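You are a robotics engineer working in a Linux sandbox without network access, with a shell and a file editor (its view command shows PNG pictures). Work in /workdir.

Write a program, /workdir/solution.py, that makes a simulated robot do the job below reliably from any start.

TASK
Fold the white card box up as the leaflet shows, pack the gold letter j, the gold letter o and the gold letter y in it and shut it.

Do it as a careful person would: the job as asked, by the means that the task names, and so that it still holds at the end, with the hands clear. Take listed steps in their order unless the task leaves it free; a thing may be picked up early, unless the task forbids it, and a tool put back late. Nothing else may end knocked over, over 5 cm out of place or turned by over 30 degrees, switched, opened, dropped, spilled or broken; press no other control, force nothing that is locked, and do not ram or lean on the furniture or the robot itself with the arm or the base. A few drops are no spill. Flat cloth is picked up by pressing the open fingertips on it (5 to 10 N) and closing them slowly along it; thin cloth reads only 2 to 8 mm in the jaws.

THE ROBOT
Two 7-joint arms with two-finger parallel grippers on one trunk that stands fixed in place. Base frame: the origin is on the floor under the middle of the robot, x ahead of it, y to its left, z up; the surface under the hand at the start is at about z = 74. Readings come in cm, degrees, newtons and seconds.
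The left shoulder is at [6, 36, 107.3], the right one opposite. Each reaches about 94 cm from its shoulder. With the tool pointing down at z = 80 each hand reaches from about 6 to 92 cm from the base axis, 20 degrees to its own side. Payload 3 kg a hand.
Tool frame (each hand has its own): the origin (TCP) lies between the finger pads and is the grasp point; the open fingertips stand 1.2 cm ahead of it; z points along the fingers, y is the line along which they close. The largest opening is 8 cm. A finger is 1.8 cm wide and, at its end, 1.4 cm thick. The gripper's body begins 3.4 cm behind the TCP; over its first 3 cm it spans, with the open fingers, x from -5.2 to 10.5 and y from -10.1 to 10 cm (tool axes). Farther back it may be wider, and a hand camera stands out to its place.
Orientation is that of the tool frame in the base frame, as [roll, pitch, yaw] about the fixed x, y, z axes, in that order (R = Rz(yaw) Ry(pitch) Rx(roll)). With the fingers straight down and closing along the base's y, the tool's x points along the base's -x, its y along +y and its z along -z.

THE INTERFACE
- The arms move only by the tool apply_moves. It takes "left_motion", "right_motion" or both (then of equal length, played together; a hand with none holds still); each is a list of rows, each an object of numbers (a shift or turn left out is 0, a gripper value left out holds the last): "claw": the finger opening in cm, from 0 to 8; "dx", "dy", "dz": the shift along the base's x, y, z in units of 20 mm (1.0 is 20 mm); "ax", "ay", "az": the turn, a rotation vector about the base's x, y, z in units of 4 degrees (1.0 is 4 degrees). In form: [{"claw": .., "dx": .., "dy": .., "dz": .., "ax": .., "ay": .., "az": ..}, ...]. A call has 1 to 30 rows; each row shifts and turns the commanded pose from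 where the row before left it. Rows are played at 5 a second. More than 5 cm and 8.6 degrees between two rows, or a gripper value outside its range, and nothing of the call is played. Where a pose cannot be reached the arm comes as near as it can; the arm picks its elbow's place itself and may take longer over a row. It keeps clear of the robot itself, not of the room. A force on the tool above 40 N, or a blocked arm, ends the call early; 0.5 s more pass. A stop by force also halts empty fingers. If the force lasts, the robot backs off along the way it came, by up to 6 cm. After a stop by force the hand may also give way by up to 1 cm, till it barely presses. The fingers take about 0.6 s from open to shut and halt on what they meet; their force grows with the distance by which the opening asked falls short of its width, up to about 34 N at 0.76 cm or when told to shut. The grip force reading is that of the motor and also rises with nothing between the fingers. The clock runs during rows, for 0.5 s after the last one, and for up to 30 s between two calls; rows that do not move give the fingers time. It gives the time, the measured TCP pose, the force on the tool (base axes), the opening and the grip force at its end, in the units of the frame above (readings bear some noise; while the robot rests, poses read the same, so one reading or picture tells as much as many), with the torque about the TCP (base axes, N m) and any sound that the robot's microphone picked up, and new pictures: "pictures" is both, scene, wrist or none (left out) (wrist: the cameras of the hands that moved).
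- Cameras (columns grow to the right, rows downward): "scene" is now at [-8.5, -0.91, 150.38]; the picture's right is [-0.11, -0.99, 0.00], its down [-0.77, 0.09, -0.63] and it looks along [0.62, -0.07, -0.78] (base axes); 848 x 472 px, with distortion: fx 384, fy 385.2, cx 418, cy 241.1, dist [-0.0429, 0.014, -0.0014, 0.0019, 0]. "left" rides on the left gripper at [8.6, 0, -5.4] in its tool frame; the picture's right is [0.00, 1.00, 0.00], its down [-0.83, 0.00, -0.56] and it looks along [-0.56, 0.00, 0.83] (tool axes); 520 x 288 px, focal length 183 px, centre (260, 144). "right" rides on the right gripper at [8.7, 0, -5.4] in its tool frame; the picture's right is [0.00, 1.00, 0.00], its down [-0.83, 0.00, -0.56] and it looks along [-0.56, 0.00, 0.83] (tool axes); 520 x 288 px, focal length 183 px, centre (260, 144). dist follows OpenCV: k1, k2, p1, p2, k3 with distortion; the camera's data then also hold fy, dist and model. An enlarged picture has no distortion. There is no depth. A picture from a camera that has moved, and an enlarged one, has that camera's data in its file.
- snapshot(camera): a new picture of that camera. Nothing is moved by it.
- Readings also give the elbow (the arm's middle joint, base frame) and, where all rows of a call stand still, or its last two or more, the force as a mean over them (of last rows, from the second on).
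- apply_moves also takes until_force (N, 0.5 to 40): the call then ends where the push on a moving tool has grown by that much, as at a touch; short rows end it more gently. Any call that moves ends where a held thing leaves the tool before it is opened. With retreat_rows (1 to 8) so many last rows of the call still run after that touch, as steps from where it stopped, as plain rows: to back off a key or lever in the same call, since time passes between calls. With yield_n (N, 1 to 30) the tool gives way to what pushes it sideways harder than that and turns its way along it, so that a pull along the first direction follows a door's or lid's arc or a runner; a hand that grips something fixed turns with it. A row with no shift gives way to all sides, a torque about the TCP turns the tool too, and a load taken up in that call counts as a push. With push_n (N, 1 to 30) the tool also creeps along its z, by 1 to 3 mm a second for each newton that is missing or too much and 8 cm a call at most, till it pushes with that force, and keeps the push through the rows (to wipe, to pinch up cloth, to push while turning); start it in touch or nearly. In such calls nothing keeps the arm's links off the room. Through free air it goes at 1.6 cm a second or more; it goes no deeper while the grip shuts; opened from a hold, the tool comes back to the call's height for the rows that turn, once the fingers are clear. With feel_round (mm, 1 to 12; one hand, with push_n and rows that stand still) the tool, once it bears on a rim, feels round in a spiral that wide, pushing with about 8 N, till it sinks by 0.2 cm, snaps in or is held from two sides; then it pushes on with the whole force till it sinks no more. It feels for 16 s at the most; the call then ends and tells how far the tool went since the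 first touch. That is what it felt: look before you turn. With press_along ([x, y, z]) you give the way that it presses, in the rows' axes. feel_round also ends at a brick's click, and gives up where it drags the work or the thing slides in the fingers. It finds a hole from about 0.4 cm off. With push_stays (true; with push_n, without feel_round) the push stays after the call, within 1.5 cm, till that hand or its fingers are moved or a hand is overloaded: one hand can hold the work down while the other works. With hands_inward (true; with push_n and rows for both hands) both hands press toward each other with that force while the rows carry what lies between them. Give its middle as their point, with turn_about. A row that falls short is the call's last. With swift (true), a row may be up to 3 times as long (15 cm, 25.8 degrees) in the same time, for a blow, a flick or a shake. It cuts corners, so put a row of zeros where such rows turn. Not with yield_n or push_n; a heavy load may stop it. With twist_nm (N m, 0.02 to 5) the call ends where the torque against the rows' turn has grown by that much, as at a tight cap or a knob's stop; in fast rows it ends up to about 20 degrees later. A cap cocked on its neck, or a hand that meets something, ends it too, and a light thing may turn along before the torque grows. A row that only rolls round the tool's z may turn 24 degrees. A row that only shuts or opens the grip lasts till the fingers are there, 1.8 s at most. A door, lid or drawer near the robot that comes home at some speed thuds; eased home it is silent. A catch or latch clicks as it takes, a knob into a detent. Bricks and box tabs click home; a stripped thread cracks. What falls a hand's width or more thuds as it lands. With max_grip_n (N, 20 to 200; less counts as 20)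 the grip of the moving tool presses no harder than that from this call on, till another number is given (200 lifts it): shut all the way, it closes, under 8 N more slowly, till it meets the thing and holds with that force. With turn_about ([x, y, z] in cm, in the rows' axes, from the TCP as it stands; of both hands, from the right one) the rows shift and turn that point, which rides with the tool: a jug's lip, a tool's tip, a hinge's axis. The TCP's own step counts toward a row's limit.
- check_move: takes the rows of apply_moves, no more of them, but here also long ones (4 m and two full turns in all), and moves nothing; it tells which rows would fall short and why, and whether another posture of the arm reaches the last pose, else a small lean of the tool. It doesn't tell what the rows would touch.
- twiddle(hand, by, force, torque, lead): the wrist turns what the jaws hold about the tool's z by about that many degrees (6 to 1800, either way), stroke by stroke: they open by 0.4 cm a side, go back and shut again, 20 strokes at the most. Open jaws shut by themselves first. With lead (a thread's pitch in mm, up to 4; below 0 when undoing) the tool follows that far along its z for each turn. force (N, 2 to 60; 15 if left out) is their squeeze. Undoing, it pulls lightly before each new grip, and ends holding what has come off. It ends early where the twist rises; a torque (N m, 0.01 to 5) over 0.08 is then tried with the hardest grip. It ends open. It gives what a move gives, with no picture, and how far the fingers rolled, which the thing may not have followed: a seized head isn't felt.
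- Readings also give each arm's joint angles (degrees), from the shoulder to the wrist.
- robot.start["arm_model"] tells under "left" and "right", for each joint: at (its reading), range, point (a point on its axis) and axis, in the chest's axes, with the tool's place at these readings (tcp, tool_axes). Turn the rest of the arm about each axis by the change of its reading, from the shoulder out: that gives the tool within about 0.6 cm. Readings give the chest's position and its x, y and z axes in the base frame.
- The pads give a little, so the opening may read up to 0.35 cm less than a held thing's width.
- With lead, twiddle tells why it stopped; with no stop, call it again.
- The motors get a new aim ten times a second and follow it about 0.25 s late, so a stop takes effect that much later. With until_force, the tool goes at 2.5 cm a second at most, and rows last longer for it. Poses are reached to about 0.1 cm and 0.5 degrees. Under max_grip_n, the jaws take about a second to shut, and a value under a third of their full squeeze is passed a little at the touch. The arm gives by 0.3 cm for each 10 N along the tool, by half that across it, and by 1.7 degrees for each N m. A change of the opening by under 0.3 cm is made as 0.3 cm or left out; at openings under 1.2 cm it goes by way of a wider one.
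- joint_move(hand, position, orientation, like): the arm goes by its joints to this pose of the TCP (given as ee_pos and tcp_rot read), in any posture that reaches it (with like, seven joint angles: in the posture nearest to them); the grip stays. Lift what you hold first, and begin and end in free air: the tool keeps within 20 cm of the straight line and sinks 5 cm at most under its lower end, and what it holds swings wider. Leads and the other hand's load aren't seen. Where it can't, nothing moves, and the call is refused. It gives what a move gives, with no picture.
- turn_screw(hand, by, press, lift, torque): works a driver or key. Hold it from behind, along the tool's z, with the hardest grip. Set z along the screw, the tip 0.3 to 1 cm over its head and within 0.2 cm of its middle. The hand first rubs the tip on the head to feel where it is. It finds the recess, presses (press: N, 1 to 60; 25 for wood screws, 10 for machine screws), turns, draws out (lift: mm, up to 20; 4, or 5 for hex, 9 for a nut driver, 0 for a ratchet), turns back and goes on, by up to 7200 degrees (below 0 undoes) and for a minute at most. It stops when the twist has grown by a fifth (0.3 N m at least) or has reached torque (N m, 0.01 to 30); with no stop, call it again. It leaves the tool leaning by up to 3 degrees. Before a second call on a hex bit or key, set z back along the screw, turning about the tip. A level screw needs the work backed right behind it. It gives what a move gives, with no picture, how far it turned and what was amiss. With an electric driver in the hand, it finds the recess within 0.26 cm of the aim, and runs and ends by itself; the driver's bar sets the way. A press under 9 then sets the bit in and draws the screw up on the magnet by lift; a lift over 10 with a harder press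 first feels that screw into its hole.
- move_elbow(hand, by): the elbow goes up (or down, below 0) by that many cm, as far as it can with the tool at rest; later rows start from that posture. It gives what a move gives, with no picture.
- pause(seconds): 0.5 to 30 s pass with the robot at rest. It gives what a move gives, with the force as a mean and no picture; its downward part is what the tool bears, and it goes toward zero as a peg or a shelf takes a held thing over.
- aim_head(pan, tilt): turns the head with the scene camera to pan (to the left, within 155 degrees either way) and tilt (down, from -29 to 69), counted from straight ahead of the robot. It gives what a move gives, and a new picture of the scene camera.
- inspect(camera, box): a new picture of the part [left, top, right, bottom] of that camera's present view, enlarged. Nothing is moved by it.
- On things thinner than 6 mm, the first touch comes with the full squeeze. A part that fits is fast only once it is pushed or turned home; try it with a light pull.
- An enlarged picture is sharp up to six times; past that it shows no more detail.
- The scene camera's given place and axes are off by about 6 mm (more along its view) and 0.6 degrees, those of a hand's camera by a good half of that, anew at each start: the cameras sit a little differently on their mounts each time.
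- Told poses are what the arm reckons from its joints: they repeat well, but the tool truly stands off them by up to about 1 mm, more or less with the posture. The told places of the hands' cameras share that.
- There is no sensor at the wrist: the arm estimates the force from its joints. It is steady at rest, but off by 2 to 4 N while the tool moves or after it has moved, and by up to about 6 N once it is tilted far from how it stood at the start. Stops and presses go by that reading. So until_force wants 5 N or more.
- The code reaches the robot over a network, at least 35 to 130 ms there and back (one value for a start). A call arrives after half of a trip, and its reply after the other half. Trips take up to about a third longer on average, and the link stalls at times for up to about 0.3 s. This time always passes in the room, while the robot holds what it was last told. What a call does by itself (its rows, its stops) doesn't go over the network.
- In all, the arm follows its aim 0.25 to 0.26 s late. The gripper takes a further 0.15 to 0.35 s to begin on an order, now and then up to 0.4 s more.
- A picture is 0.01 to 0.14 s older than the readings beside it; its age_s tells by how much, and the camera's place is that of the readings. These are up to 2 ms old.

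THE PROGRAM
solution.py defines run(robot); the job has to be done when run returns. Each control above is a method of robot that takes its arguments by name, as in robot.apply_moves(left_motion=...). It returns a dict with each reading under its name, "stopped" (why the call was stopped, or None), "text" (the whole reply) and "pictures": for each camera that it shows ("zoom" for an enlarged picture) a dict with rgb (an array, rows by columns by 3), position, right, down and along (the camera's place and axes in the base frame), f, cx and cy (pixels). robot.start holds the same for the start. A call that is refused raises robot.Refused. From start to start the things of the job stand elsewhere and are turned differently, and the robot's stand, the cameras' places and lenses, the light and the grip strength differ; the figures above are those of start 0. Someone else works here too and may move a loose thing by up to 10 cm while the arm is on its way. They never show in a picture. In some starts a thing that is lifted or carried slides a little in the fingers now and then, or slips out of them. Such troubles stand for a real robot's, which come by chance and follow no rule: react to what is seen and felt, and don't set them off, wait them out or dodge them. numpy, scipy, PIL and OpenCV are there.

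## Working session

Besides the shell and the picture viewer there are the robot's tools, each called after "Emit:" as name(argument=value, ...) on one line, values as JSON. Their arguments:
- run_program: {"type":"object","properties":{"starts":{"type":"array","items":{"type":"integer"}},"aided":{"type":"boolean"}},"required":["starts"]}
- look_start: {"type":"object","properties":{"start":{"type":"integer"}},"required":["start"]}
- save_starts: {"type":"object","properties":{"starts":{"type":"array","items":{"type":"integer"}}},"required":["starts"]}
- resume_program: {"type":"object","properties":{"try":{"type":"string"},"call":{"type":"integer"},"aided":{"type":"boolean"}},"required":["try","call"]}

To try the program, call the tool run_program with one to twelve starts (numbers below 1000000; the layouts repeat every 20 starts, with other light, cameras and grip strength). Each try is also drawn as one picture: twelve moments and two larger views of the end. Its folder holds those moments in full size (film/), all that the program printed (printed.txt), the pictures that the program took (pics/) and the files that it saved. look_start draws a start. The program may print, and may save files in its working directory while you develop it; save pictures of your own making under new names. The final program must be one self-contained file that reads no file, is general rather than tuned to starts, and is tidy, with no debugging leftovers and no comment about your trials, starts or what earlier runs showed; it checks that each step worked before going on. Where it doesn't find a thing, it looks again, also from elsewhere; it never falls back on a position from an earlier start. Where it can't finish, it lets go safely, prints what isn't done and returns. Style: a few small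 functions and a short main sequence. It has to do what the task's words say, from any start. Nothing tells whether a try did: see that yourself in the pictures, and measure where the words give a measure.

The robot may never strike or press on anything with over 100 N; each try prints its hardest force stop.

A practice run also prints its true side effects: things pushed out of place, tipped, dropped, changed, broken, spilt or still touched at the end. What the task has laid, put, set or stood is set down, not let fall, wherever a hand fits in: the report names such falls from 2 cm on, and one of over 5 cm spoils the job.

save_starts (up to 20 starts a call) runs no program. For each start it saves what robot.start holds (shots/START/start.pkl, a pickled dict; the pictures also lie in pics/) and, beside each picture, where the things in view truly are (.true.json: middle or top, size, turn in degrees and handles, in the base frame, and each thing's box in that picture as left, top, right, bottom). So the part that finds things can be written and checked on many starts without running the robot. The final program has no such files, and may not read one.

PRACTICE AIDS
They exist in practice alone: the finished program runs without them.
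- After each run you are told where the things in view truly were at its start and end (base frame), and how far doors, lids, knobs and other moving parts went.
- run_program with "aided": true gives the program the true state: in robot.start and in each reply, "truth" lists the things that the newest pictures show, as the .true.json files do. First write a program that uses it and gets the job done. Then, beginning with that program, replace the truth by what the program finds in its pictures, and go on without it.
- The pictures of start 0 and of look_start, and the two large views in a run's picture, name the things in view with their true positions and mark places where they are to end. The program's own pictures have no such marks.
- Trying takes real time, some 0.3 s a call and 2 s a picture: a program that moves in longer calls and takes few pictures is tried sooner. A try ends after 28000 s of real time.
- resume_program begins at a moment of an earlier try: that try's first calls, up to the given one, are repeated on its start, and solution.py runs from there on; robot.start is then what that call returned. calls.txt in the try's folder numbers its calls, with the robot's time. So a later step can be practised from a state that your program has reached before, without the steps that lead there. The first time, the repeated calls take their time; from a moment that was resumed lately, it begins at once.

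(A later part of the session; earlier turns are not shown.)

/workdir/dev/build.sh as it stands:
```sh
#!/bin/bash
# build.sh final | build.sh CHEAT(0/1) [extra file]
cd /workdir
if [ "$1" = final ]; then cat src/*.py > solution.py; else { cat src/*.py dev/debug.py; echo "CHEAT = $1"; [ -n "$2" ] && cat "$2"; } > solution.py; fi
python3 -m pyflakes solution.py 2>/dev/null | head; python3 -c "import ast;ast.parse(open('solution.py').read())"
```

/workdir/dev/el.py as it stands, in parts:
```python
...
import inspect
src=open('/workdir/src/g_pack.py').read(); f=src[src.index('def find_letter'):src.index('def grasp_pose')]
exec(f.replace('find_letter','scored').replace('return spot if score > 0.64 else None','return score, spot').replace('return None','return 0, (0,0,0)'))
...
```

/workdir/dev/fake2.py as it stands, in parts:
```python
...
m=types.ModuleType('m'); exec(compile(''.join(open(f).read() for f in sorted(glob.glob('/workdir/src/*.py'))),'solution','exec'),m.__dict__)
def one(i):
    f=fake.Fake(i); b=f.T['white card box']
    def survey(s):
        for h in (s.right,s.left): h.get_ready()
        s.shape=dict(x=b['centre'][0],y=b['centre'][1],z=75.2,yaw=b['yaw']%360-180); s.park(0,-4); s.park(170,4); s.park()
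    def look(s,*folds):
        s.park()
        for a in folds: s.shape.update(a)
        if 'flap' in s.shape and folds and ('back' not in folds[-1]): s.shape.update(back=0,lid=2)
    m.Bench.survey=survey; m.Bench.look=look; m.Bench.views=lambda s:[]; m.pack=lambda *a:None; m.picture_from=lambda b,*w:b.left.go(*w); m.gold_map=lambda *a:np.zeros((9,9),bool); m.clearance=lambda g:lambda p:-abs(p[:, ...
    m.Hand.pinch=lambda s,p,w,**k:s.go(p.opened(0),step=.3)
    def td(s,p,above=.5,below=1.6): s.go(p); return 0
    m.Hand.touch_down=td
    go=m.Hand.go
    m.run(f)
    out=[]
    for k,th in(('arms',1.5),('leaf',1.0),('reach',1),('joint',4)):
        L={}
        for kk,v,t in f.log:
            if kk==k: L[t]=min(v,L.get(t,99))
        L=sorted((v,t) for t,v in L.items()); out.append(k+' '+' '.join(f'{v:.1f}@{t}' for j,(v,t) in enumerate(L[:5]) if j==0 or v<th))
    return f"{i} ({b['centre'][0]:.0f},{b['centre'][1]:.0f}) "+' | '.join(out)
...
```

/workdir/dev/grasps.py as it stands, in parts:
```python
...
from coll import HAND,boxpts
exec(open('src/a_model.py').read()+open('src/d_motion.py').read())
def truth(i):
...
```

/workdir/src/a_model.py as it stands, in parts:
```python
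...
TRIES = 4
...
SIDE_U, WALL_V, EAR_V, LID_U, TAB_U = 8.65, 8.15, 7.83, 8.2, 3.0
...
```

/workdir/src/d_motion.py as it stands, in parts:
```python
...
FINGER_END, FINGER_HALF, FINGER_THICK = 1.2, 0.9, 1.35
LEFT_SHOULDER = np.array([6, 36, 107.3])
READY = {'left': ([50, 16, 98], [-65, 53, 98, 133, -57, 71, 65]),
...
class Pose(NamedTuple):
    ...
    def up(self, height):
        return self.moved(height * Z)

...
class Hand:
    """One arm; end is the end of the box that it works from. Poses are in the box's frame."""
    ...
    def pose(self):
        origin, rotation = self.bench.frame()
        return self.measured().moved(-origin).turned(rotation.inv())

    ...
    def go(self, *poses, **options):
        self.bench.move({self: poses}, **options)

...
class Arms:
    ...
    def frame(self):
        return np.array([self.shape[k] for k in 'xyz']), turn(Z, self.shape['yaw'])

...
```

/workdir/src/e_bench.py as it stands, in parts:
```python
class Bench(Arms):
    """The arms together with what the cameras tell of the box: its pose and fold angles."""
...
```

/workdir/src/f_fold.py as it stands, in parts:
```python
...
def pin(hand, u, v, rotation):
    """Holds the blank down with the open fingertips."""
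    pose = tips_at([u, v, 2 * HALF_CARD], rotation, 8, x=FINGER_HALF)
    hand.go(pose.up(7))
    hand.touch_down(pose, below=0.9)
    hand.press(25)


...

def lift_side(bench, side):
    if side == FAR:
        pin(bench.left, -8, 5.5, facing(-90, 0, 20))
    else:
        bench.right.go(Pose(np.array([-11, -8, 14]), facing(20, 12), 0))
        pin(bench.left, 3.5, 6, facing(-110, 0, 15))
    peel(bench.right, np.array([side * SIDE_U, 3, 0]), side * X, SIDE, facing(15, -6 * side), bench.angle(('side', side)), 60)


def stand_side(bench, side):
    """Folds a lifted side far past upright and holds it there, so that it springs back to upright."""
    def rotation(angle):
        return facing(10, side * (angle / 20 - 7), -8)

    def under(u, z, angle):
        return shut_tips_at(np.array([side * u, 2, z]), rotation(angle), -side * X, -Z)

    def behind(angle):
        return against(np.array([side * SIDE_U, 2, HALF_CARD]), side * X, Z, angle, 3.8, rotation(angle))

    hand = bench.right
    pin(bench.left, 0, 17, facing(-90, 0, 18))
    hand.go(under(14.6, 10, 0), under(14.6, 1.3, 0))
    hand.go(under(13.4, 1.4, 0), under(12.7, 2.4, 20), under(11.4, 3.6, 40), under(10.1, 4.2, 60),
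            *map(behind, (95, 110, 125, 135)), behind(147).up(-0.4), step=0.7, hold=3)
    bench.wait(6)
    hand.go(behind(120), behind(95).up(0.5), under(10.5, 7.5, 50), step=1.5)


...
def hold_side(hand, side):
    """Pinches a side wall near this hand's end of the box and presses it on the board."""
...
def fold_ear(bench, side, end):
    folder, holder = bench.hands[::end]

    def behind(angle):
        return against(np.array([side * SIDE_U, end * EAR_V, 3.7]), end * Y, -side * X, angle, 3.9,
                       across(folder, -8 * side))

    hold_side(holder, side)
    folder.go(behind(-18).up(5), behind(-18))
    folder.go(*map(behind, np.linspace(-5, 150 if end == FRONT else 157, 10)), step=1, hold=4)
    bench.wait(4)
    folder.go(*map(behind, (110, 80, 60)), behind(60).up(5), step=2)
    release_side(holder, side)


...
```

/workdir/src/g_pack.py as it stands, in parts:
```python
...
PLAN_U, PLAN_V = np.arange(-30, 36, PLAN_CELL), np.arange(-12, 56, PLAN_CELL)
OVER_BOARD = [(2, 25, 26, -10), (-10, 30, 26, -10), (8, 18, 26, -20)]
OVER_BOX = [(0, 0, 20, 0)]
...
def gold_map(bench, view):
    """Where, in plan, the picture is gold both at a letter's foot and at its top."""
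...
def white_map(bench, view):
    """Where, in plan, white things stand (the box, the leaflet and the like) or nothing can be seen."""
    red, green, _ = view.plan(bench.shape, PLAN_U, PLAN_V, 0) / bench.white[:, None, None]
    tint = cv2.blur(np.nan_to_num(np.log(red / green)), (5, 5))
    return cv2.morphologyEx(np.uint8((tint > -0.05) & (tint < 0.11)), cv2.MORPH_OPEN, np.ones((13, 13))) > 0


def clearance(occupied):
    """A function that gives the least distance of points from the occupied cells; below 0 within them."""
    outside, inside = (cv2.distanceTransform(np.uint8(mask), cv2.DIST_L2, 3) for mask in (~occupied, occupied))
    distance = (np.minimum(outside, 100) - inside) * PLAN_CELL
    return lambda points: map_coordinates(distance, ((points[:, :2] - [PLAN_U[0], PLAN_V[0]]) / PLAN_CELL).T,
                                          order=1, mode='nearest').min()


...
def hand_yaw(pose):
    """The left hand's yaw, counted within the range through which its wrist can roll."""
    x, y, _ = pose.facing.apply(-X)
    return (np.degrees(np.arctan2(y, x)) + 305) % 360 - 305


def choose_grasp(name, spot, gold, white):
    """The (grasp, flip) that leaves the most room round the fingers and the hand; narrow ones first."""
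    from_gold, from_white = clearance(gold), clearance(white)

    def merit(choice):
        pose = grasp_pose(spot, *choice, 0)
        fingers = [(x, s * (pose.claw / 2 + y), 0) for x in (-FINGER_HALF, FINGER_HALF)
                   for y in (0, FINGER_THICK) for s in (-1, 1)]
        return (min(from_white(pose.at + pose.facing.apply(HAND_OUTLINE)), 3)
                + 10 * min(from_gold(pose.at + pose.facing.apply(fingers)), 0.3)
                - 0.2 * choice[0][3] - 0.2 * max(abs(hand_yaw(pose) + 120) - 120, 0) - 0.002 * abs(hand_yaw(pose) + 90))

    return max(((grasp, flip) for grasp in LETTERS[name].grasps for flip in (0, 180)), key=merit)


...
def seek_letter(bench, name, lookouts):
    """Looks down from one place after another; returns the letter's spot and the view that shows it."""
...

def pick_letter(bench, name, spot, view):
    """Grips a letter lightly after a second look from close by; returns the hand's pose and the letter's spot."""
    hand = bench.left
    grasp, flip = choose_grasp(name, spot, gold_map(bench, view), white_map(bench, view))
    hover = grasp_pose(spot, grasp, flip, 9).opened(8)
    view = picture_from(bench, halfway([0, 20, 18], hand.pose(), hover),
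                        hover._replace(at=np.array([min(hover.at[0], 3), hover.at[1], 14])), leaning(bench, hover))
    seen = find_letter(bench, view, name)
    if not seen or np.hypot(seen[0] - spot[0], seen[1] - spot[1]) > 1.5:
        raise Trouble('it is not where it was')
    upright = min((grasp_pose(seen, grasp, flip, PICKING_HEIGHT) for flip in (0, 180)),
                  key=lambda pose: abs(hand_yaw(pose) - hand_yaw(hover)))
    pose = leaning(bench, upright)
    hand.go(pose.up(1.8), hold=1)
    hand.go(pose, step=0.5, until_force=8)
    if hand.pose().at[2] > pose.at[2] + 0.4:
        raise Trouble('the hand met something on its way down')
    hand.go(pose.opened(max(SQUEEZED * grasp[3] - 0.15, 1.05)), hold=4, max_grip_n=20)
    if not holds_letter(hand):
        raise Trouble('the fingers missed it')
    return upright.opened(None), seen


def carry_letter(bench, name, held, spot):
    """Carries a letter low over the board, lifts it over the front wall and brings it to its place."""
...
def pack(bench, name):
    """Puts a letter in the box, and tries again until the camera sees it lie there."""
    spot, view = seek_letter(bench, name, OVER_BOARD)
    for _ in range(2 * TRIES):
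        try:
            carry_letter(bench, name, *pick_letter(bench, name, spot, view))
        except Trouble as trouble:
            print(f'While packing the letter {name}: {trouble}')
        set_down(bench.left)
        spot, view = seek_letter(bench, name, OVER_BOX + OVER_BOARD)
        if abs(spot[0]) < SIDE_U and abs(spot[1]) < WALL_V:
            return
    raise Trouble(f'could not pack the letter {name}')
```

```bash
cd /workdir; python3 - <<'E'
import re
def sub(f,a,b,n=1):
    s=open(f).read(); assert s.count(a)>=1,(f,a); open(f,'w').write(s.replace(a,b,n))
sub('src/d_motion.py',"LEFT_SHOULDER = np.array([6, 36, 107.3])","LEFT_SHOULDER, RIGHT_SHOULDER = np.array([[6, 36, 107.3], [6, -36, 107.3]])")
sub('src/f_fold.py','''def lift_side(bench, side):''','''def clear_shoulder(bench, side):
    """Raises the right elbow if a side is so near the shoulder that the arm would fold up on itself."""
    if np.linalg.norm((bench.frame()[0] + side * SIDE_U * X - RIGHT_SHOULDER)[:2]) < 36:
        bench.reply = bench.robot.move_elbow(hand='right', by=10)


def lift_side(bench, side):''')
sub('src/f_fold.py','''    hand = bench.right
    pin(bench.left, 0, 17,''','''    hand = bench.right
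    clear_shoulder(bench, side)
    pin(bench.left, 0, 17,''')
sub('src/f_fold.py','''    hold_side(holder, side)
''','''    clear_shoulder(bench, side)
    hold_side(holder, side)
''')
sub('src/g_pack.py',"OVER_BOARD = [(2, 25, 26, -10),","OVER_BOARD = [(2, 32, 26, -12),")
sub('src/g_pack.py','''def choose_grasp(name, spot, gold, white):
    """The (grasp, flip) that leaves the most room round the fingers and the hand; narrow ones first."""
    from_gold, from_white = clearance(gold), clearance(white)
''','''def choose_grasp(bench, name, spot, view, tried):
    """The (grasp, flip) that leaves the most room round the fingers and the hand; narrow and untried ones first."""
    from_gold, from_white = clearance(gold_map(bench, view)), clearance(white_map(bench, view))
''')
sub('src/g_pack.py','''                - 0.2 * choice[0][3] - 0.2 * max(abs(hand_yaw(pose) + 120) - 120, 0) - 0.002 * abs(hand_yaw(pose) + 90))''','''                - 0.2 * max(abs(hand_yaw(pose) + 120) - 120, 0) - 0.002 * abs(hand_yaw(pose) + 90)
                - 0.2 * choice[0][3] - 1.5 * tried.count(choice))''')
sub('src/g_pack.py','''def pick_letter(bench, name, spot, view):''','''def pick_letter(bench, name, spot, grasp, flip):''')
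sub('src/g_pack.py','''    grasp, flip = choose_grasp(name, spot, gold_map(bench, view), white_map(bench, view))
''','')
sub('src/g_pack.py','''    hand.go(pose.up(1.8), hold=1)
    hand.go(pose, step=0.5, until_force=8)''','''    hand.go(pose.up(4), pose, step=0.5, until_force=8)''')
sub('src/g_pack.py','''    spot, view = seek_letter(bench, name, OVER_BOARD)
    for _ in range(2 * TRIES):
        try:
            carry_letter(bench, name, *pick_letter(bench, name, spot, view))''','''    tried = []
    for _ in range(2 * TRIES):
        spot, view = seek_letter(bench, name, OVER_BOARD)
        tried.append(choose_grasp(bench, name, spot, view, tried))
        try:
            carry_letter(bench, name, *pick_letter(bench, name, spot, *tried[-1]))''')
sub('src/g_pack.py','''        spot, view = seek_letter(bench, name, OVER_BOX + OVER_BOARD)
        if abs(spot[0]) < SIDE_U and abs(spot[1]) < WALL_V:''','''        (u, v, _), _ = seek_letter(bench, name, OVER_BOX + OVER_BOARD)
        if abs(u) < SIDE_U and abs(v) < WALL_V:''')
sub('dev/fake2.py',"m.Hand.pinch=","m.room_on_board=lambda b:5; m.Bench.left_view=lambda s:None; m.Hand.pinch=")
E
cat dev/ws.py | head -30; dev/build.sh 0; timeout 500 python3 dev/fake2.py 0 10 12
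```

```text
# wrist search test: ws.py GLOB every
import sys,glob,pickle,numpy as np,vis
from multiprocessing import Pool
def one(f):
    d=pickle.load(open(f,'rb')); views=[vis.View(*v) for v in d['views']][-2:]; T=d['true']
    if not T: return ''
    rs=np.random.RandomState(len(f)+int(f[-6:-4])); sh={**d['shape'],'x':T['x']+rs.uniform(-4,4),'y':T['y']+rs.uniform(-3,3),'yaw':T['yaw']+rs.uniform(-3,3)}
    if 'survey' in d['tag']: sh={k:sh[k] for k in ('x','y','z','yaw')}
    out=f[18:25]+f[-6:-4]+' '+d['tag'][:9]
    for v in views:
        r=vis.search_box(v,sh,6)
        if not r: out+=' | None'; continue
        g=vis.fit(views,r,vis.LOOSE_POSE,(2,1.2,.8)); e=lambda r:(np.hypot(r['x']-T['x'],r['y']-T['y']),r['yaw']-T['yaw'])
        out+=' | %s %.1f,%.0f>%.1f,%.0f'%(v.camera[0],*e(r),*e(g))
    return out
fs=sorted(glob.glob('/workdir/runs/'+sys.argv[1]))[::int(sys.argv[2])]
with Pool(2) as p: print('\n'.join(p.map(one,fs)))
0 (56,-12) arms 0.5@lock_front_wallhh | leaf 1.1@pull_closerr | reach 11.5@fold_earl | joint -5.4@shut_lidr2 0.1@raise_folded_lidl2 0.2@shut_lidl2 0.2@lock_front_walll2 3.2@parkl2
10 (68,-20) arms 0.5@lock_front_wallhh 1.1@parkha | leaf 1.1@pull_closerr | reach 1.0@fold_earl | joint -4.2@shut_lidr2 -3.6@shut_lidl2 2.0@raise_folded_lidl2 2.1@lock_front_walll2
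12 (43,-17) arms 0.5@lock_front_wallhh | leaf 1.2@pull_closerr | reach 15.7@fold_earl | joint -0.6@fold_wingr2 2.6@fold_earr4 2.8@stand_sider4 3.9@parkr4
```

Emit:
run_program(starts=[72,61,64,66,76,78,62,74], aided=true)

```text
start 72: the program ran to its end; ended at 243 s after 106 calls; force stops 0; side effects: none; picture: runs/078_start72/film.png
truly, at the start (base frame, cm): white card box middle [43.1, -17.3, 75.3], turned -180.0 degrees; gold letter j middle [62.0, 9.6, 76.0], turned -70.0 degrees; white card box inside top [43.1, -17.5, 75.5], turned -180.0 degrees; gold letter o middle [52.8, 8.9, 76.0], turned -25.0 degrees; gold letter y middle [32.3, 12.4, 76.0], turned 42.0 degrees; box leaflet middle [69.6, -20.0, 88.5], turned -90.0 degrees; red t-shirt middle [66.0, 32.5, 77.6], its own corners (two of the hem, then the upper outer ends) [[65.6, 40.4, 74.5], [66.4, 33.2, 74.5], [56.2, 27.6, 74.5], [73.7, 38.0, 74.5]], the middle of its top edge [63.7, 24.1, 74.9], 20% lying open; shirt basket middle [65.1, 32.8, 78.0], turned 180.0 degrees; white card box left back ear middle [54.4, -28.1, 75.3], turned to 0.0 degrees (shut 90.0, open 0.0); white card box left lid wing middle [53.3, -38.8, 75.3], turned to 0.0 degrees (shut 90.0, open 0.0); packing board middle [53.9, -20.0, 74.6], turned -90.0 degrees; white card box left side middle [54.4, -17.3, 75.3], turned to -0.0 degrees (shut 90.0, open 0.0); white card box back wall middle [43.1, -28.2, 75.3], turned to -0.0 degrees (shut 90.0, open 0.0); white card box lid middle [43.1, -38.5, 75.3], turned to 0.0 degrees (shut 90.0, open 0.0); white card box left front ear middle [54.4, -6.6, 75.3], turned to -0.0 degrees (shut 90.0, open 0.0); folded red t-shirt middle [92.2, 32.0, 77.1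], turned -89.0 degrees
truly, at the end (base frame, cm): white card box middle [41.7, -17.4, 75.4], turned -179.0 degrees; gold letter j middle [62.1, 9.5, 76.0], turned -70.0 degrees; white card box inside top [41.7, -17.6, 75.5], turned -179.0 degrees; gold letter o middle [52.8, 8.8, 76.0], turned -25.0 degrees; gold letter y middle [32.3, 12.4, 76.0], turned 42.0 degrees; white card box wall top middle [41.5, -3.6, 75.4], turned to -0.2 degrees (shut 90.0, open 0.0); white card box inner wall middle [41.5, -0.7, 75.3], turned to 0.2 degrees (shut 90.0, open 0.0); white card box front wall middle [41.5, -6.6, 75.4], turned to 0.0 degrees (shut 90.0, open 0.0); white card box right front ear middle [30.5, -6.8, 76.6], turned to 0.5 degrees (shut 90.0, open 0.0); white card box left front ear middle [52.6, -6.5, 76.5], turned to 0.0 degrees (shut 90.0, open 0.0); white card box lid middle [41.9, -38.5, 75.3], turned to -0.0 degrees (shut 90.0, open 0.0); white card box lid flap middle [42.1, -48.4, 75.3], turned to 0.0 degrees (shut 90.0, open 0.0); white card box right side middle [30.6, -17.6, 76.5], turned to 26.5 degrees (shut 90.0, open 0.0); white card box left side middle [52.7, -17.3, 76.5], turned to 26.4 degrees (shut 90.0, open 0.0); white card box left lid wing middle [52.2, -38.8, 75.3], turned to 0.0 degrees (shut 90.0, open 0.0); white card box right lid wing middle [31.7, -39.0, 75.4], turned to 0.0 degrees (shut 90.0, open 0.0)
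truly, parts that move: white card box left back ear turns from 90 (shut) to 0 (open) degrees: 0 at the start, 0 to 0 on the way, 0 at the end; white card box left lid wing turns from 90 (shut) to 0 (open) degrees: 0 at the start, 0 to 0 on the way, 0 at the end; white card box left side turns from 90 (shut) to 0 (open) degrees: -0 at the start, -0 to 59.6 on the way, 26.4 at the end; white card box back wall turns from 90 (shut) to 0 (open) degrees: -0 at the start, -0 to -0 on the way, 0 at the end; white card box lid turns from 90 (shut) to 0 (open) degrees: 0 at the start, 0 to 0 on the way, -0 at the end; white card box left front ear turns from 90 (shut) to 0 (open) degrees: -0 at the start, -0 to -0 on the way, 0 at the end; white card box right back ear turns from 90 (shut) to 0 (open) degrees: 0 at the start, 0 to 0.1 on the way, 0.1 at the end; white card box right lid wing turns from 90 (shut) to 0 (open) degrees: 0 at the start, 0 to 0 on the way, 0 at the end
Not finished: could not stand side

start 61: the program ran to its end; ended at 847 s after 337 calls; force stops 0; side effects: none; picture: runs/078_start61/film.png
truly, at the start (base frame, cm): white card box middle [53.7, -10.4, 75.3], turned -176.0 degrees; gold letter j middle [69.0, 21.5, 76.0], turned 82.0 degrees; white card box inside top [53.8, -10.6, 75.5], turned -176.0 degrees; gold letter o middle [57.5, 19.1, 76.0], turned -94.0 degrees; gold letter y middle [48.4, 21.0, 76.0], turned -3.0 degrees; white card box left back ear middle [65.8, -20.4, 75.3], turned to 0.0 degrees (shut 90.0, open 0.0); white card box left lid wing middle [65.5, -31.1, 75.3], turned to 0.0 degrees (shut 90.0, open 0.0); white card box back wall middle [54.5, -21.2, 75.3], turned to -0.0 degrees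 (shut 90.0, open 0.0); white card box lid middle [55.2, -31.5, 75.3], turned to 0.0 degrees (shut 90.0, open 0.0); box leaflet middle [83.4, -10.3, 88.5], turned -90.0 degrees; white card box left side middle [65.0, -9.6, 75.3], turned to -0.0 degrees (shut 90.0, open 0.0); packing board middle [67.8, -10.2, 74.6], turned -90.0 degrees; white card box lid flap middle [55.9, -41.3, 75.3], turned to 0.0 degrees (shut 90.0, open 0.0); white card box right lid wing middle [45.0, -32.6, 75.3], turned to 0.0 degrees (shut 90.0, open 0.0); white card box right back ear middle [43.2, -22.0, 75.3], turned to 0.0 degrees (shut 90.0, open 0.0); white card box inner wall middle [52.6, 6.3, 75.3], turned to 0.0 degrees (shut 90.0, open 0.0)
truly, at the end (base frame, cm): white card box wall top middle [52.8, -5.8, 80.7], turned to 84.4 degrees (shut 90.0, open 0.0); white card box front wall middle [52.7, -5.5, 78.0], turned to 89.5 degrees (shut 90.0, open 0.0); white card box inner wall middle [52.9, -6.2, 78.1], turned to 94.8 degrees (shut 90.0, open 0.0); white card box lid flap middle [53.0, -6.7, 77.8], turned to 85.1 degrees (shut 90.0, open 0.0); white card box lid middle [54.9, -14.1, 80.3], turned to 94.7 degrees (shut 90.0, open 0.0); white card box left side middle [63.1, -11.3, 78.0], turned to 89.9 degrees (shut 90.0, open 0.0); white card box right side middle [46.3, -15.6, 78.0], turned to 89.7 degrees (shut 90.0, open 0.0); white card box back wall middle [56.7, -21.5, 78.0], turned to 87.8 degrees (shut 90.0, open 0.0); packing board middle [67.8, -10.3, 74.6], turned -90.0 degrees; box leaflet middle [83.5, -10.4, 88.5], turned -90.0 degrees
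truly, parts that move: white card box left back ear turns from 90 (shut) to 0 (open) degrees: 0 at the start, -19.4 to 150.9 on the way, 89.5 at the end; white card box left lid wing turns from 90 (shut) to 0 (open) degrees: 0 at the start, 0 to 153 on the way, 89.4 at the end; white card box back wall turns from 90 (shut) to 0 (open) degrees: -0 at the start, -2.4 to 90.5 on the way, 87.8 at the end; white card box lid turns from 90 (shut) to 0 (open) degrees: 0 at the start, -3.2 to 94.7 on the way, 94.7 at the end; white card box left side turns from 90 (shut) to 0 (open) degrees: -0 at the start, -0 to 144.8 on the way, 89.9 at the end; white card box lid flap turns from 90 (shut) to 0 (open) degrees: 0 at the start, -9.5 to 115.9 on the way, 85.1 at the end; white card box right lid wing turns from 90 (shut) to 0 (open) degrees: 0 at the start, 0 to 146.2 on the way, 88.1 at the end; white card box right back ear turns from 90 (shut) to 0 (open) degrees: 0 at the start, -16.4 to 157.1 on the way, 89.7 at the end

start 64: the program ran to its end; ended at 936 s after 370 calls; force stops 1, the hardest at 40 N; side effects: none; picture: runs/078_start64/film.png
truly, at the start (base frame, cm): white card box middle [57.3, -2.0, 75.3], turned 179.0 degrees; gold letter j middle [68.7, 28.4, 76.0], turned -104.0 degrees; white card box inside top [57.3, -2.1, 75.5], turned 179.0 degrees; gold letter o middle [56.3, 26.6, 76.0], turned -87.0 degrees; gold letter y middle [65.5, 20.5, 76.0], turned 82.0 degrees; white card box back wall middle [57.2, -12.8, 75.3], turned to -0.0 degrees (shut 90.0, open 0.0); white card box right back ear middle [45.9, -12.6, 75.3], turned to 0.0 degrees (shut 90.0, open 0.0); white card box right side middle [45.9, -1.8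, 75.3], turned to -0.0 degrees (shut 90.0, open 0.0); white card box lid middle [57.0, -23.1, 75.3], turned to 0.0 degrees (shut 90.0, open 0.0); white card box left back ear middle [68.5, -12.8, 75.3], turned to 0.0 degrees (shut 90.0, open 0.0); white card box right lid wing middle [46.8, -23.3, 75.3], turned to 0.0 degrees (shut 90.0, open 0.0); packing board middle [68.0, -4.7, 74.6], turned -91.0 degrees; white card box left side middle [68.6, -2.1, 75.3], turned to -0.0 degrees (shut 90.0, open 0.0); white card box left lid wing middle [67.3, -23.5, 75.3], turned to 0.0 degrees (shut 90.0, open 0.0); white card box front wall middle [57.4, 8.9, 75.3], turned to -0.0 degrees (shut 90.0, open 0.0); box leaflet middle [83.7, -4.9, 88.5], turned -91.0 degrees
truly, at the end (base frame, cm): white card box wall top middle [53.8, 3.9, 80.7], turned to 84.5 degrees (shut 90.0, open 0.0); white card box front wall middle [53.8, 4.3, 78.0], turned to 89.5 degrees (shut 90.0, open 0.0); white card box inner wall middle [53.8, 3.6, 78.1], turned to 94.7 degrees (shut 90.0, open 0.0); white card box lid flap middle [53.9, 3.1, 77.8], turned to 85.1 degrees (shut 90.0, open 0.0); white card box lid middle [54.6, -4.6, 80.3], turned to 94.7 degrees (shut 90.0, open 0.0); white card box right side middle [45.9, -4.7, 78.0], turned to 89.7 degrees (shut 90.0, open 0.0); white card box left side middle [63.1, -3.1, 78.0], turned to 89.7 degrees (shut 90.0, open 0.0); white card box back wall middle [55.3, -12.1, 78.0], turned to 87.8 degrees (shut 90.0, open 0.0); packing board middle [68.1, -4.8, 74.6], turned -91.0 degrees; box leaflet middle [83.8, -5.0, 88.5], turned -91.0 degrees
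truly, parts that move: white card box back wall turns from 90 (shut) to 0 (open) degrees: -0 at the start, -2.5 to 90.6 on the way, 87.8 at the end; white card box right back ear turns from 90 (shut) to 0 (open) degrees: 0 at the start, -23.7 to 160.7 on the way, 89.6 at the end; white card box right side turns from 90 (shut) to 0 (open) degrees: -0 at the start, -1.8 to 146.3 on the way, 89.7 at the end; white card box lid turns from 90 (shut) to 0 (open) degrees: 0 at the start, -2.8 to 94.7 on the way, 94.7 at the end; white card box left back ear turns from 90 (shut) to 0 (open) degrees: 0 at the start, -19 to 155.7 on the way, 89.5 at the end; white card box right lid wing turns from 90 (shut) to 0 (open) degrees: 0 at the start, 0 to 151.1 on the way, 88.6 at the end; white card box left side turns from 90 (shut) to 0 (open) degrees: -0 at the start, -0.1 to 144.7 on the way, 89.7 at the end; white card box left lid wing turns from 90 (shut) to 0 (open) degrees: 0 at the start, 0 to 151.9 on the way, 88.2 at the end

start 66: the program ran to its end; ended at 884 s after 363 calls; force stops 0; side effects: none; picture: runs/078_start66/film.png
truly, at the start (base frame, cm): white card box middle [44.9, -10.7, 75.3], turned 176.0 degrees; gold letter j middle [61.5, 16.8, 76.0], turned -103.0 degrees; white card box inside top [44.9, -10.9, 75.5], turned 176.0 degrees; gold letter o middle [46.4, 19.4, 76.0], turned 61.0 degrees; gold letter y middle [36.9, 17.2, 76.0], turned -87.0 degrees; box leaflet middle [71.2, -15.0, 88.5], turned -94.0 degrees; white card box left back ear middle [55.5, -22.1, 75.3], turned to 0.0 degrees (shut 90.0, open 0.0); white card box left lid wing middle [53.8, -32.8, 75.3], turned to 0.0 degrees (shut 90.0, open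 0.0); packing board middle [55.5, -14.0, 74.6], turned -94.0 degrees; white card box left side middle [56.2, -11.4, 75.3], turned to -0.0 degrees (shut 90.0, open 0.0); red t-shirt middle [66.0, 42.5, 77.6], its own corners (two of the hem, then the upper outer ends) [[65.6, 50.4, 74.5], [66.4, 43.2, 74.5], [56.2, 37.6, 74.5], [73.7, 48.0, 74.5]], the middle of its top edge [63.7, 34.1, 74.9], 20% lying open; white card box back wall middle [44.2, -21.5, 75.3], turned to -0.0 degrees (shut 90.0, open 0.0); shirt basket middle [65.1, 42.8, 78.0], turned -180.0 degrees; white card box lid middle [43.6, -31.8, 75.3], turned to 0.0 degrees (shut 90.0, open 0.0); white card box lid flap middle [43.0, -41.6, 75.3], turned to 0.0 degrees (shut 90.0, open 0.0); white card box left front ear middle [56.8, -0.7, 75.3], turned to -0.0 degrees (shut 90.0, open 0.0)
truly, at the end (base frame, cm): white card box wall top middle [44.3, -5.5, 80.7], turned to 82.4 degrees (shut 90.0, open 0.0); white card box front wall middle [44.4, -5.1, 78.0], turned to 89.5 degrees (shut 90.0, open 0.0); white card box inner wall middle [44.3, -5.8, 78.1], turned to 96.8 degrees (shut 90.0, open 0.0); white card box lid flap middle [44.3, -6.3, 77.8], turned to 85.1 degrees (shut 90.0, open 0.0); white card box lid middle [43.9, -14.0, 80.3], turned to 94.7 degrees (shut 90.0, open 0.0); white card box right side middle [35.2, -12.8, 78.0], turned to 89.7 degrees (shut 90.0, open 0.0); white card box left side middle [52.5, -13.8, 78.0], turned to 90.0 degrees (shut 90.0, open 0.0); white card box back wall middle [43.4, -21.5, 78.0], turned to 87.8 degrees (shut 90.0, open 0.0); packing board middle [55.5, -14.1, 74.6], turned -94.0 degrees; box leaflet middle [71.2, -15.1, 88.5], turned -94.0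 degrees
truly, parts that move: white card box left back ear turns from 90 (shut) to 0 (open) degrees: 0 at the start, -24.4 to 156 on the way, 89.5 at the end; white card box left lid wing turns from 90 (shut) to 0 (open) degrees: 0 at the start, 0 to 155.7 on the way, 90.6 at the end; white card box left side turns from 90 (shut) to 0 (open) degrees: -0 at the start, -0 to 146.7 on the way, 90 at the end; white card box back wall turns from 90 (shut) to 0 (open) degrees: -0 at the start, -2.3 to 90.6 on the way, 87.8 at the end; white card box lid turns from 90 (shut) to 0 (open) degrees: 0 at the start, -2.9 to 94.7 on the way, 94.7 at the end; white card box lid flap turns from 90 (shut) to 0 (open) degrees: 0 at the start, -10.8 to 115.1 on the way, 85.1 at the end; white card box left front ear turns from 90 (shut) to 0 (open) degrees: -0 at the start, -24.1 to 147.8 on the way, 89.6 at the end; white card box right lid wing turns from 90 (shut) to 0 (open) degrees: 0 at the start, 0 to 152.9 on the way, 89 at the end

start 76: the program ran to its end; ended at 9 s after 6 calls; force stops 0; side effects: none; picture: runs/078_start76/film.png
truly, at the start (base frame, cm): white card box middle [67.6, -10.0, 75.3], turned 180.0 degrees; gold letter j middle [79.8, 16.3, 76.0], turned -40.0 degrees; white card box inside top [67.6, -10.2, 75.5], turned 180.0 degrees; gold letter o middle [70.6, 13.9, 76.0], turned -45.0 degrees; gold letter y middle [54.7, 11.4, 76.0], turned -55.0 degrees; white card box right back ear middle [56.2, -20.7, 75.3], turned to 0.0 degrees (shut 90.0, open 0.0); white card box back wall middle [67.5, -20.8, 75.3], turned to -0.0 degrees (shut 90.0, open 0.0); white card box right lid wing middle [57.2, -31.4, 75.3], turned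 to 0.0 degrees (shut 90.0, open 0.0); white card box lid middle [67.5, -31.1, 75.3], turned to 0.0 degrees (shut 90.0, open 0.0); white card box right side middle [56.3, -9.9, 75.3], turned to -0.0 degrees (shut 90.0, open 0.0); white card box left back ear middle [78.8, -20.8, 75.3], turned to 0.0 degrees (shut 90.0, open 0.0); white card box left lid wing middle [77.7, -31.5, 75.3], turned to 0.0 degrees (shut 90.0, open 0.0); white card box inner wall middle [67.7, 6.8, 75.3], turned to -0.0 degrees (shut 90.0, open 0.0); packing board middle [78.4, -12.7, 74.6], turned -90.0 degrees; white card box lid flap middle [67.4, -40.9, 75.3], turned to 0.0 degrees (shut 90.0, open 0.0); white card box left side middle [78.9, -10.1, 75.3], turned to -0.0 degrees (shut 90.0, open 0.0)
truly, at the end (base frame, cm): white card box middle [67.6, -10.0, 75.3], turned 180.0 degrees; gold letter j middle [79.8, 16.3, 76.0], turned -40.0 degrees; white card box inside top [67.6, -10.2, 75.5], turned 180.0 degrees; gold letter o middle [70.6, 13.9, 76.0], turned -45.0 degrees; gold letter y middle [54.7, 11.4, 76.0], turned -55.0 degrees; white card box right lid wing middle [57.2, -31.4, 75.3], turned to 0.0 degrees (shut 90.0, open 0.0); white card box right back ear middle [56.2, -20.7, 75.3], turned to 0.0 degrees (shut 90.0, open 0.0); white card box lid middle [67.5, -31.1, 75.3], turned to 0.0 degrees (shut 90.0, open 0.0); white card box back wall middle [67.5, -20.8, 75.3], turned to -0.0 degrees (shut 90.0, open 0.0); white card box lid flap middle [67.4, -40.9, 75.3], turned to 0.0 degrees (shut 90.0, open 0.0); white card box right side middle [56.3, -9.9, 75.3], turned to -0.0 degrees (shut 90.0, open 0.0); white card box inner wall middle [67.7, 6.8, 75.3], turned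 to -0.0 degrees (shut 90.0, open 0.0); white card box wall top middle [67.7, 3.8, 75.3], turned to -0.0 degrees (shut 90.0, open 0.0); white card box right front ear middle [56.4, 0.8, 75.3], turned to -0.0 degrees (shut 90.0, open 0.0); white card box front wall middle [67.7, 0.8, 75.3], turned to -0.0 degrees (shut 90.0, open 0.0); white card box left lid wing middle [77.7, -31.5, 75.3], turned to 0.0 degrees (shut 90.0, open 0.0)
truly, parts that move: white card box right back ear turns from 90 (shut) to 0 (open) degrees: 0 at the start, 0 to 0 on the way, 0 at the end; white card box back wall turns from 90 (shut) to 0 (open) degrees: -0 at the start, -0 to -0 on the way, -0 at the end; white card box right lid wing turns from 90 (shut) to 0 (open) degrees: 0 at the start, 0 to 0 on the way, 0 at the end; white card box lid turns from 90 (shut) to 0 (open) degrees: 0 at the start, 0 to 0 on the way, 0 at the end; white card box right side turns from 90 (shut) to 0 (open) degrees: -0 at the start, -0 to -0 on the way, -0 at the end; white card box left back ear turns from 90 (shut) to 0 (open) degrees: 0 at the start, 0 to 0 on the way, 0 at the end; white card box left lid wing turns from 90 (shut) to 0 (open) degrees: 0 at the start, 0 to 0 on the way, 0 at the end; white card box inner wall turns from 90 (shut) to 0 (open) degrees: -0 at the start, -0 to -0 on the way, -0 at the end
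Not finished: it found no way there; nothing moved

start 78: the program ran to its end; ended at 850 s after 348 calls; force stops 0; side effects: none; picture: runs/078_start78/film.png
truly, at the start (base frame, cm): white card box middle [48.3, -16.4, 75.3], turned -177.0 degrees; gold letter j middle [67.4, 15.5, 76.0], turned 178.0 degrees; white card box inside top [48.3, -16.6, 75.5], turned -177.0 degrees; gold letter o middle [59.4, 8.5, 76.0], turned 80.0 degrees; gold letter y middle [36.2, 3.8, 76.0], turned -52.0 degrees; white card box back wall middle [48.8, -27.2, 75.3], turned to -0.0 degrees (shut 90.0, open 0.0); white card box right back ear middle [37.5, -27.8, 75.3], turned to 0.0 degrees (shut 90.0, open 0.0); white card box lid middle [49.4, -37.5, 75.3], turned to 0.0 degrees (shut 90.0, open 0.0); white card box left back ear middle [60.1, -26.5, 75.3], turned to 0.0 degrees (shut 90.0, open 0.0); white card box right lid wing middle [39.2, -38.4, 75.3], turned to 0.0 degrees (shut 90.0, open 0.0); white card box right side middle [37.0, -17.0, 75.3], turned to 0.0 degrees (shut 90.0, open 0.0); white card box left lid wing middle [59.6, -37.3, 75.3], turned to 0.0 degrees (shut 90.0, open 0.0); white card box left side middle [59.6, -15.8, 75.3], turned to -0.0 degrees (shut 90.0, open 0.0); packing board middle [60.3, -14.1, 74.6], turned -88.0 degrees; white card box lid flap middle [49.9, -47.3, 75.3], turned to 0.0 degrees (shut 90.0, open 0.0); white card box inner wall middle [47.4, 0.3, 75.3], turned to 0.0 degrees (shut 90.0, open 0.0)
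truly, at the end (base frame, cm): white card box wall top middle [46.4, -9.6, 80.7], turned to 82.9 degrees (shut 90.0, open 0.0); white card box front wall middle [46.4, -9.3, 78.0], turned to 89.5 degrees (shut 90.0, open 0.0); white card box inner wall middle [46.4, -10.0, 78.1], turned to 96.3 degrees (shut 90.0, open 0.0); white card box lid flap middle [46.4, -10.5, 77.8], turned to 85.1 degrees (shut 90.0, open 0.0); white card box lid middle [47.0, -18.2, 80.3], turned to 94.7 degrees (shut 90.0, open 0.0); white card box left side middle [55.6, -16.9, 78.0], turned to 89.9 degrees (shut 90.0, open 0.0); white card box right lid wing middle [38.7, -18.5, 78.3], turned to 88.1 degrees (shut 90.0, open 0.0); white card box right side middle [38.3, -18.1, 78.0], turned to 89.7 degrees (shut 90.0, open 0.0); white card box back wall middle [47.5, -25.7, 78.0], turned to 87.7 degrees (shut 90.0, open 0.0); packing board middle [60.3, -14.1, 74.6], turned -88.0 degrees; box leaflet middle [75.9, -13.5, 88.5], turned -88.0 degrees
truly, parts that move: white card box back wall turns from 90 (shut) to 0 (open) degrees: -0 at the start, -2.4 to 90.6 on the way, 87.7 at the end; white card box right back ear turns from 90 (shut) to 0 (open) degrees: 0 at the start, -22.6 to 158.2 on the way, 89.6 at the end; white card box lid turns from 90 (shut) to 0 (open) degrees: 0 at the start, -3.8 to 94.7 on the way, 94.7 at the end; white card box left back ear turns from 90 (shut) to 0 (open) degrees: 0 at the start, -20.3 to 158.4 on the way, 89.5 at the end; white card box right lid wing turns from 90 (shut) to 0 (open) degrees: 0 at the start, 0 to 148.9 on the way, 88.1 at the end; white card box right side turns from 90 (shut) to 0 (open) degrees: 0 at the start, -0.2 to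 146 on the way, 89.7 at the end; white card box left lid wing turns from 90 (shut) to 0 (open) degrees: 0 at the start, 0 to 148.6 on the way, 88.1 at the end; white card box left side turns from 90 (shut) to 0 (open) degrees: -0 at the start, -0 to 145.1 on the way, 89.9 at the end

start 62: the program ran to its end; ended at 815 s after 332 calls; force stops 0; side effects: none; picture: runs/078_start62/film.png
truly, at the start (base frame, cm): white card box middle [56.1, -15.8, 75.3], turned -175.0 degrees; gold letter j middle [67.2, 11.3, 76.0], turned 5.0 degrees; white card box inside top [56.1, -15.9, 75.5], turned -175.0 degrees; gold letter o middle [52.8, 12.1, 76.0], turned -71.0 degrees; gold letter y middle [39.8, 11.5, 76.0], turned -34.0 degrees; white card box right back ear middle [45.7, -27.5, 75.3], turned to 0.0 degrees (shut 90.0, open 0.0); white card box back wall middle [57.0, -26.5, 75.3], turned to -0.0 degrees (shut 90.0, open 0.0); white card box right side middle [44.8, -16.7, 75.3], turned to -0.0 degrees (shut 90.0, open 0.0); white card box right lid wing middle [47.7, -38.0, 75.3], turned to 0.0 degrees (shut 90.0, open 0.0); white card box lid middle [57.9, -36.8, 75.3], turned to 0.0 degrees (shut 90.0, open 0.0); white card box left back ear middle [68.3, -25.5, 75.3], turned to 0.0 degrees (shut 90.0, open 0.0); red t-shirt middle [76.0, 37.5, 77.6], its own corners (two of the hem, then the upper outer ends) [[75.6, 45.4, 74.5], [76.4, 38.2, 74.5], [66.2, 32.6, 74.5], [83.7, 43.0, 74.5]], the middle of its top edge [73.7, 29.1, 74.9], 20% lying open; packing board middle [67.0, -17.5, 74.6], turned -85.0 degrees; white card box right front ear middle [43.9, -6.0, 75.3], turned to -0.0 degrees (shut 90.0, open 0.0); white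 card box left side middle [67.3, -14.8, 75.3], turned to -0.0 degrees (shut 90.0, open 0.0); white card box front wall middle [55.1, -5.0, 75.3], turned to -0.0 degrees (shut 90.0, open 0.0)
truly, at the end (base frame, cm): white card box wall top middle [51.7, -10.6, 80.7], turned to 80.3 degrees (shut 90.0, open 0.0); white card box front wall middle [51.6, -10.2, 78.0], turned to 89.6 degrees (shut 90.0, open 0.0); white card box inner wall middle [51.7, -10.9, 78.2], turned to 98.8 degrees (shut 90.0, open 0.0); white card box lid flap middle [51.8, -11.4, 77.8], turned to 85.4 degrees (shut 90.0, open 0.0); white card box lid middle [52.8, -19.0, 80.3], turned to 94.5 degrees (shut 90.0, open 0.0); white card box right side middle [44.1, -19.4, 78.0], turned to 89.7 degrees (shut 90.0, open 0.0); white card box left side middle [61.3, -17.3, 78.0], turned to 89.7 degrees (shut 90.0, open 0.0); white card box back wall middle [53.7, -26.5, 78.0], turned to 88.0 degrees (shut 90.0, open 0.0); packing board middle [67.1, -17.5, 74.6], turned -85.0 degrees; box leaflet middle [82.7, -16.1, 88.5], turned -85.0 degrees
truly, parts that move: white card box right back ear turns from 90 (shut) to 0 (open) degrees: 0 at the start, -16.6 to 157.2 on the way, 90.1 at the end; white card box back wall turns from 90 (shut) to 0 (open) degrees: -0 at the start, -2.4 to 90.6 on the way, 88 at the end; white card box right side turns from 90 (shut) to 0 (open) degrees: -0 at the start, -1.2 to 143.7 on the way, 89.7 at the end; white card box right lid wing turns from 90 (shut) to 0 (open) degrees: 0 at the start, 0 to 141.4 on the way, 88.1 at the end; white card box lid turns from 90 (shut) to 0 (open) degrees: 0 at the start, -2.8 to 94.5 on the way, 94.5 at the end; white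 card box left back ear turns from 90 (shut) to 0 (open) degrees: 0 at the start, -21.6 to 155.8 on the way, 89.8 at the end; white card box right front ear turns from 90 (shut) to 0 (open) degrees: -0 at the start, -16.3 to 153.3 on the way, 89.6 at the end; white card box left side turns from 90 (shut) to 0 (open) degrees: -0 at the start, -0.1 to 145.7 on the way, 89.7 at the end

start 74: the program ran to its end; ended at 888 s after 350 calls; force stops 1, the hardest at 40 N; side effects: none; picture: runs/078_start74/film.png
truly, at the start (base frame, cm): white card box middle [52.7, -5.0, 75.3], turned 180.0 degrees; gold letter j middle [63.6, 19.4, 76.0], turned 2.0 degrees; white card box inside top [52.7, -5.2, 75.5], turned 180.0 degrees; gold letter o middle [48.3, 22.3, 76.0], turned -177.0 degrees; gold letter y middle [71.3, 24.2, 76.0], turned 177.0 degrees; white card box back wall middle [52.6, -15.9, 75.3], turned to -0.0 degrees (shut 90.0, open 0.0); white card box left back ear middle [63.9, -15.8, 75.3], turned to 0.0 degrees (shut 90.0, open 0.0); white card box left side middle [64.0, -5.1, 75.3], turned to -0.0 degrees (shut 90.0, open 0.0); packing board middle [63.5, -7.8, 74.6], turned -90.0 degrees; box leaflet middle [79.2, -7.8, 88.5], turned -90.0 degrees; white card box lid middle [52.6, -26.2, 75.3], turned to 0.0 degrees (shut 90.0, open 0.0); white card box right back ear middle [41.3, -15.7, 75.3], turned to 0.0 degrees (shut 90.0, open 0.0); white card box right side middle [41.4, -5.0, 75.3], turned to -0.0 degrees (shut 90.0, open 0.0); white card box left lid wing middle [62.8, -26.5, 75.3], turned to 0.0 degrees (shut 90.0, open 0.0); white card box front wall middle [52.8, 5.8, 75.3], turned to -0.0 degrees (shut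 90.0, open 0.0); white card box left front ear middle [64.1, 5.7, 75.3], turned to -0.0 degrees (shut 90.0, open 0.0)
truly, at the end (base frame, cm): white card box wall top middle [49.5, 2.0, 80.7], turned to 79.0 degrees (shut 90.0, open 0.0); white card box front wall middle [49.5, 2.3, 78.0], turned to 89.6 degrees (shut 90.0, open 0.0); white card box inner wall middle [49.5, 1.6, 78.2], turned to 100.1 degrees (shut 90.0, open 0.0); white card box lid flap middle [49.6, 1.1, 77.8], turned to 85.1 degrees (shut 90.0, open 0.0); white card box lid middle [50.4, -6.5, 80.3], turned to 94.7 degrees (shut 90.0, open 0.0); white card box left side middle [58.9, -5.0, 78.0], turned to 89.8 degrees (shut 90.0, open 0.0); white card box right side middle [41.7, -6.7, 78.0], turned to 89.7 degrees (shut 90.0, open 0.0); white card box back wall middle [51.1, -14.1, 78.0], turned to 87.8 degrees (shut 90.0, open 0.0); packing board middle [63.5, -7.8, 74.6], turned -90.0 degrees; box leaflet middle [79.2, -7.9, 88.5], turned -90.0 degrees
truly, parts that move: white card box back wall turns from 90 (shut) to 0 (open) degrees: -0 at the start, -2.4 to 90.6 on the way, 87.8 at the end; white card box left back ear turns from 90 (shut) to 0 (open) degrees: 0 at the start, -22.2 to 155.5 on the way, 89.5 at the end; white card box left side turns from 90 (shut) to 0 (open) degrees: -0 at the start, -0 to 145.9 on the way, 89.8 at the end; white card box lid turns from 90 (shut) to 0 (open) degrees: 0 at the start, -1.1 to 94.7 on the way, 94.7 at the end; white card box right back ear turns from 90 (shut) to 0 (open) degrees: 0 at the start, -16.8 to 158.7 on the way, 89.8 at the end; white card box right side turns from 90 (shut) to 0 (open) degrees: -0 at the start, -0.3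 to 143.8 on the way, 89.7 at the end; white card box left lid wing turns from 90 (shut) to 0 (open) degrees: 0 at the start, 0 to 150.1 on the way, 88.1 at the end; white card box front wall turns from 90 (shut) to 0 (open) degrees: -0 at the start, -0.1 to 90.5 on the way, 89.6 at the end
```

```bash
cd /workdir; python3 dev/log.py 078 | cut -c1-1700
```

```text
== 61: surv z75.18 look 27 25 84 85 88 92 87 88 -0/30/5 44/31/3(ERR 0.04,-0.27,0.4) <146 raise_fro front:90/44> 90/88/91C 36/-0 36/-1/55 37/-0/54 37/-2/65 <227 fold_flap back:11/37 flap:101/65> -0/-0/90 <243 crease_wi flap:101/64> -0/-0/85 <259 crease_wi flap:101/64> 1/-0 <273 raise_fol back:29/1 flap:101/63> j:22,30 j:y-21 {While packing the letter j: the hand met something on its way down} j:None j:22,30 j:23,30 j:y-131 j:-2.2,3.5 grip 5.12/5.3 o:11,31 o:y-21 o:-1.1,-3.9 grip 3.55/6.0 y:2,35 y:y-216 y:4.1,-0.2 grip 5.08/8.0 31/-0 <313 look flap:100/63> 88/95 <337 shut_lid flap:101/85 search 0.3,-0.7,-1>
== 62: surv z75.18 look 26 28 84 85 89 92 87 91 -0/30/5 45/31/3 <150 raise_fro front:90/45 search -0.9,0.5,-1> 90/80/99C 36/-0 36/-2/54 36/-0/54 14/-2/65 -0/-0/84 -0/-0/83 1/-0 <274 raise_fol back:30/1> j:18,28 j:18,28 j:-2.1,3.3 grip 1.11/3.7 o:4,30 o:y-168 o:-1.3,-3.8 grip 3.51/5.9 y:-9,31 y:y-237 y:4.5,-0.4 grip 5.25/7.6 32/-0 88/94 <332 shut_lid flap:66/85 search -0.9,0.3,-0>
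== 64: surv z75.16 look 26 26 84 86 <69 stand_sid sN:74/86> 87 85 87 94 87 91 0/31/2 44/32/4 <168 raise_fro front:88/44> 90/89/90C 36/-0 36/-2/54 36/-1/55 36/-1/65 <252 fold_flap back:13/36> -0/-0/89 -0/-0/89 <284 crease_wi rF20@crease_wing:861> {While trying to raise folded lid: STOP limit at 40 N} 0/-1 <297 raise_fol pinch_flap:775 stopped in row 4 (right hand): the force on the tool passed it> 30/-0 j:18,31 j:y-18 j:-2.2,3.1 grip 1.15/3.6 o:5,30 o:y-6 o:-1.3,-3.8 grip 3.53/6.0 y:14,24 y:y-15 y:4.7,-0.0 grip 1.15/3.8 30/-0 88/95 <370 shut_lid flap:67/85 search -1.2,0.6,1>
== 66: surv z75.16 look 27 27 84 86 86 93 86 91 -0/30/4 44/32/3 90/88/91 <173 lock_fron lF20@lock_front_wall:703 C> 36/-0 36/-2/54 look 35/-0/54 look 35/-1/64 <246 fold_flap back:11/35> -0/-0/91 0/-0/90 <281 crease_wi rF22@crease_wing:861> 0/-0 <295 raise_fol back:29/0> j:16,31 j:y-119 {While packing the letter j: it slipped out of the fingers} j:None p 4.93/8.0 j:16,31(ERR0.3) j:16,31(ERR0.3) j:y-12 j:-2.2,3.5 grip 1.12/3.5 o:1,33 o:y-24 o:-1.1,-3.9 grip 3.49/7.0 y:-9,30 y:y-177 y:4.7,-0.4 p 1.15/4.0 31/-0 88/95 <363 shut_lid flap:65/85 search -1.2,-0.4,-1>
== 72: surv z75.19 look 26 27 27 <63 stand_sid [stand_side:612 r would meet the robot's body 2.1/5.0] [stand_side:613 r would meet the robot's body 0.7/1.0]> 27 <76 stand_sid [stand_side:612 r would meet the robot's body 0.4/1.0] [stand_side:613 r would meet the robot's body 0.7/0.0]> 26 <89 stand_sid [stand_side:612 r would meet the robot's body 1.8/4.0] [stand_side:613 r would meet the robot's body 0.7/1.0]> 26 <102 stand_sid [stand_side:612 r would meet the robot's body 1.6/4.0] [stand_side:613 r would meet the robot's body 0.7/1.0]> {Not finished: could not stand side}
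== 74: surv z75.17 look 26 27 84 85 86 93 87 91 0/33/2 44/31/3 <146 raise_fro front:88/44> 90/80/99C 36/4 36/1/55 look 36/2/54 look 36/3/64 <238 fold_flap back:9/36 flap:101/64> -0/1/88 <254 crease_wi flap:98/64> -0/1/85 <269 crease_wi flap:97/64> 0/7 <283 raise_fol back:25/0 flap:98/61> j:16,24 j:16,24 {While packing the letter j: STOP limit at 40 N} j:None pick_letter:1085 STOP j:16,24 j:16,24 j:y-17 j:-2.2,3.3 p 4.98/5.8 o:1,28 o:y-96 o:-1.5,-4.1 p 3.47/6.2 y:24,28 y:y-102 y:4.6,-0.4 grip 1.09/5.0 24/7 <326 look flap:98/61> 88/95 <350 shut_lid search 0.1,-1.5,-1>
== 76: {Not finished: it found no way there; nothing moved}
== 78: surv z75.15 look 26 27 85 85 86 92 85 92 -0/32/3 44/32/3 90/81/98C 36/-0 36/-3/55 look 38/-2/55 look 38/-1/64 <243 fold_flap back:12/38 flap:88/64> -0/-0/87 <259 crease_wi flap:90/64> -0/-0/87 <275 crease_wi flap:83/64> 0/7 <289 raise_fol back:24/0 flap:83/59> j:23,31 j:y-96 j:-2.1,3.3 p 1.12/4.0 o:14,25 o:y-12 o:-1.3,-3.8 grip 3.5/6.5 y:-9,22 y:y-75 y:4.3,-0.2 p 4.99/6.4 23/7 <324 look flap:83/59> 88/95 <348 shut_lid search 0.6,-0.5,-0>
```

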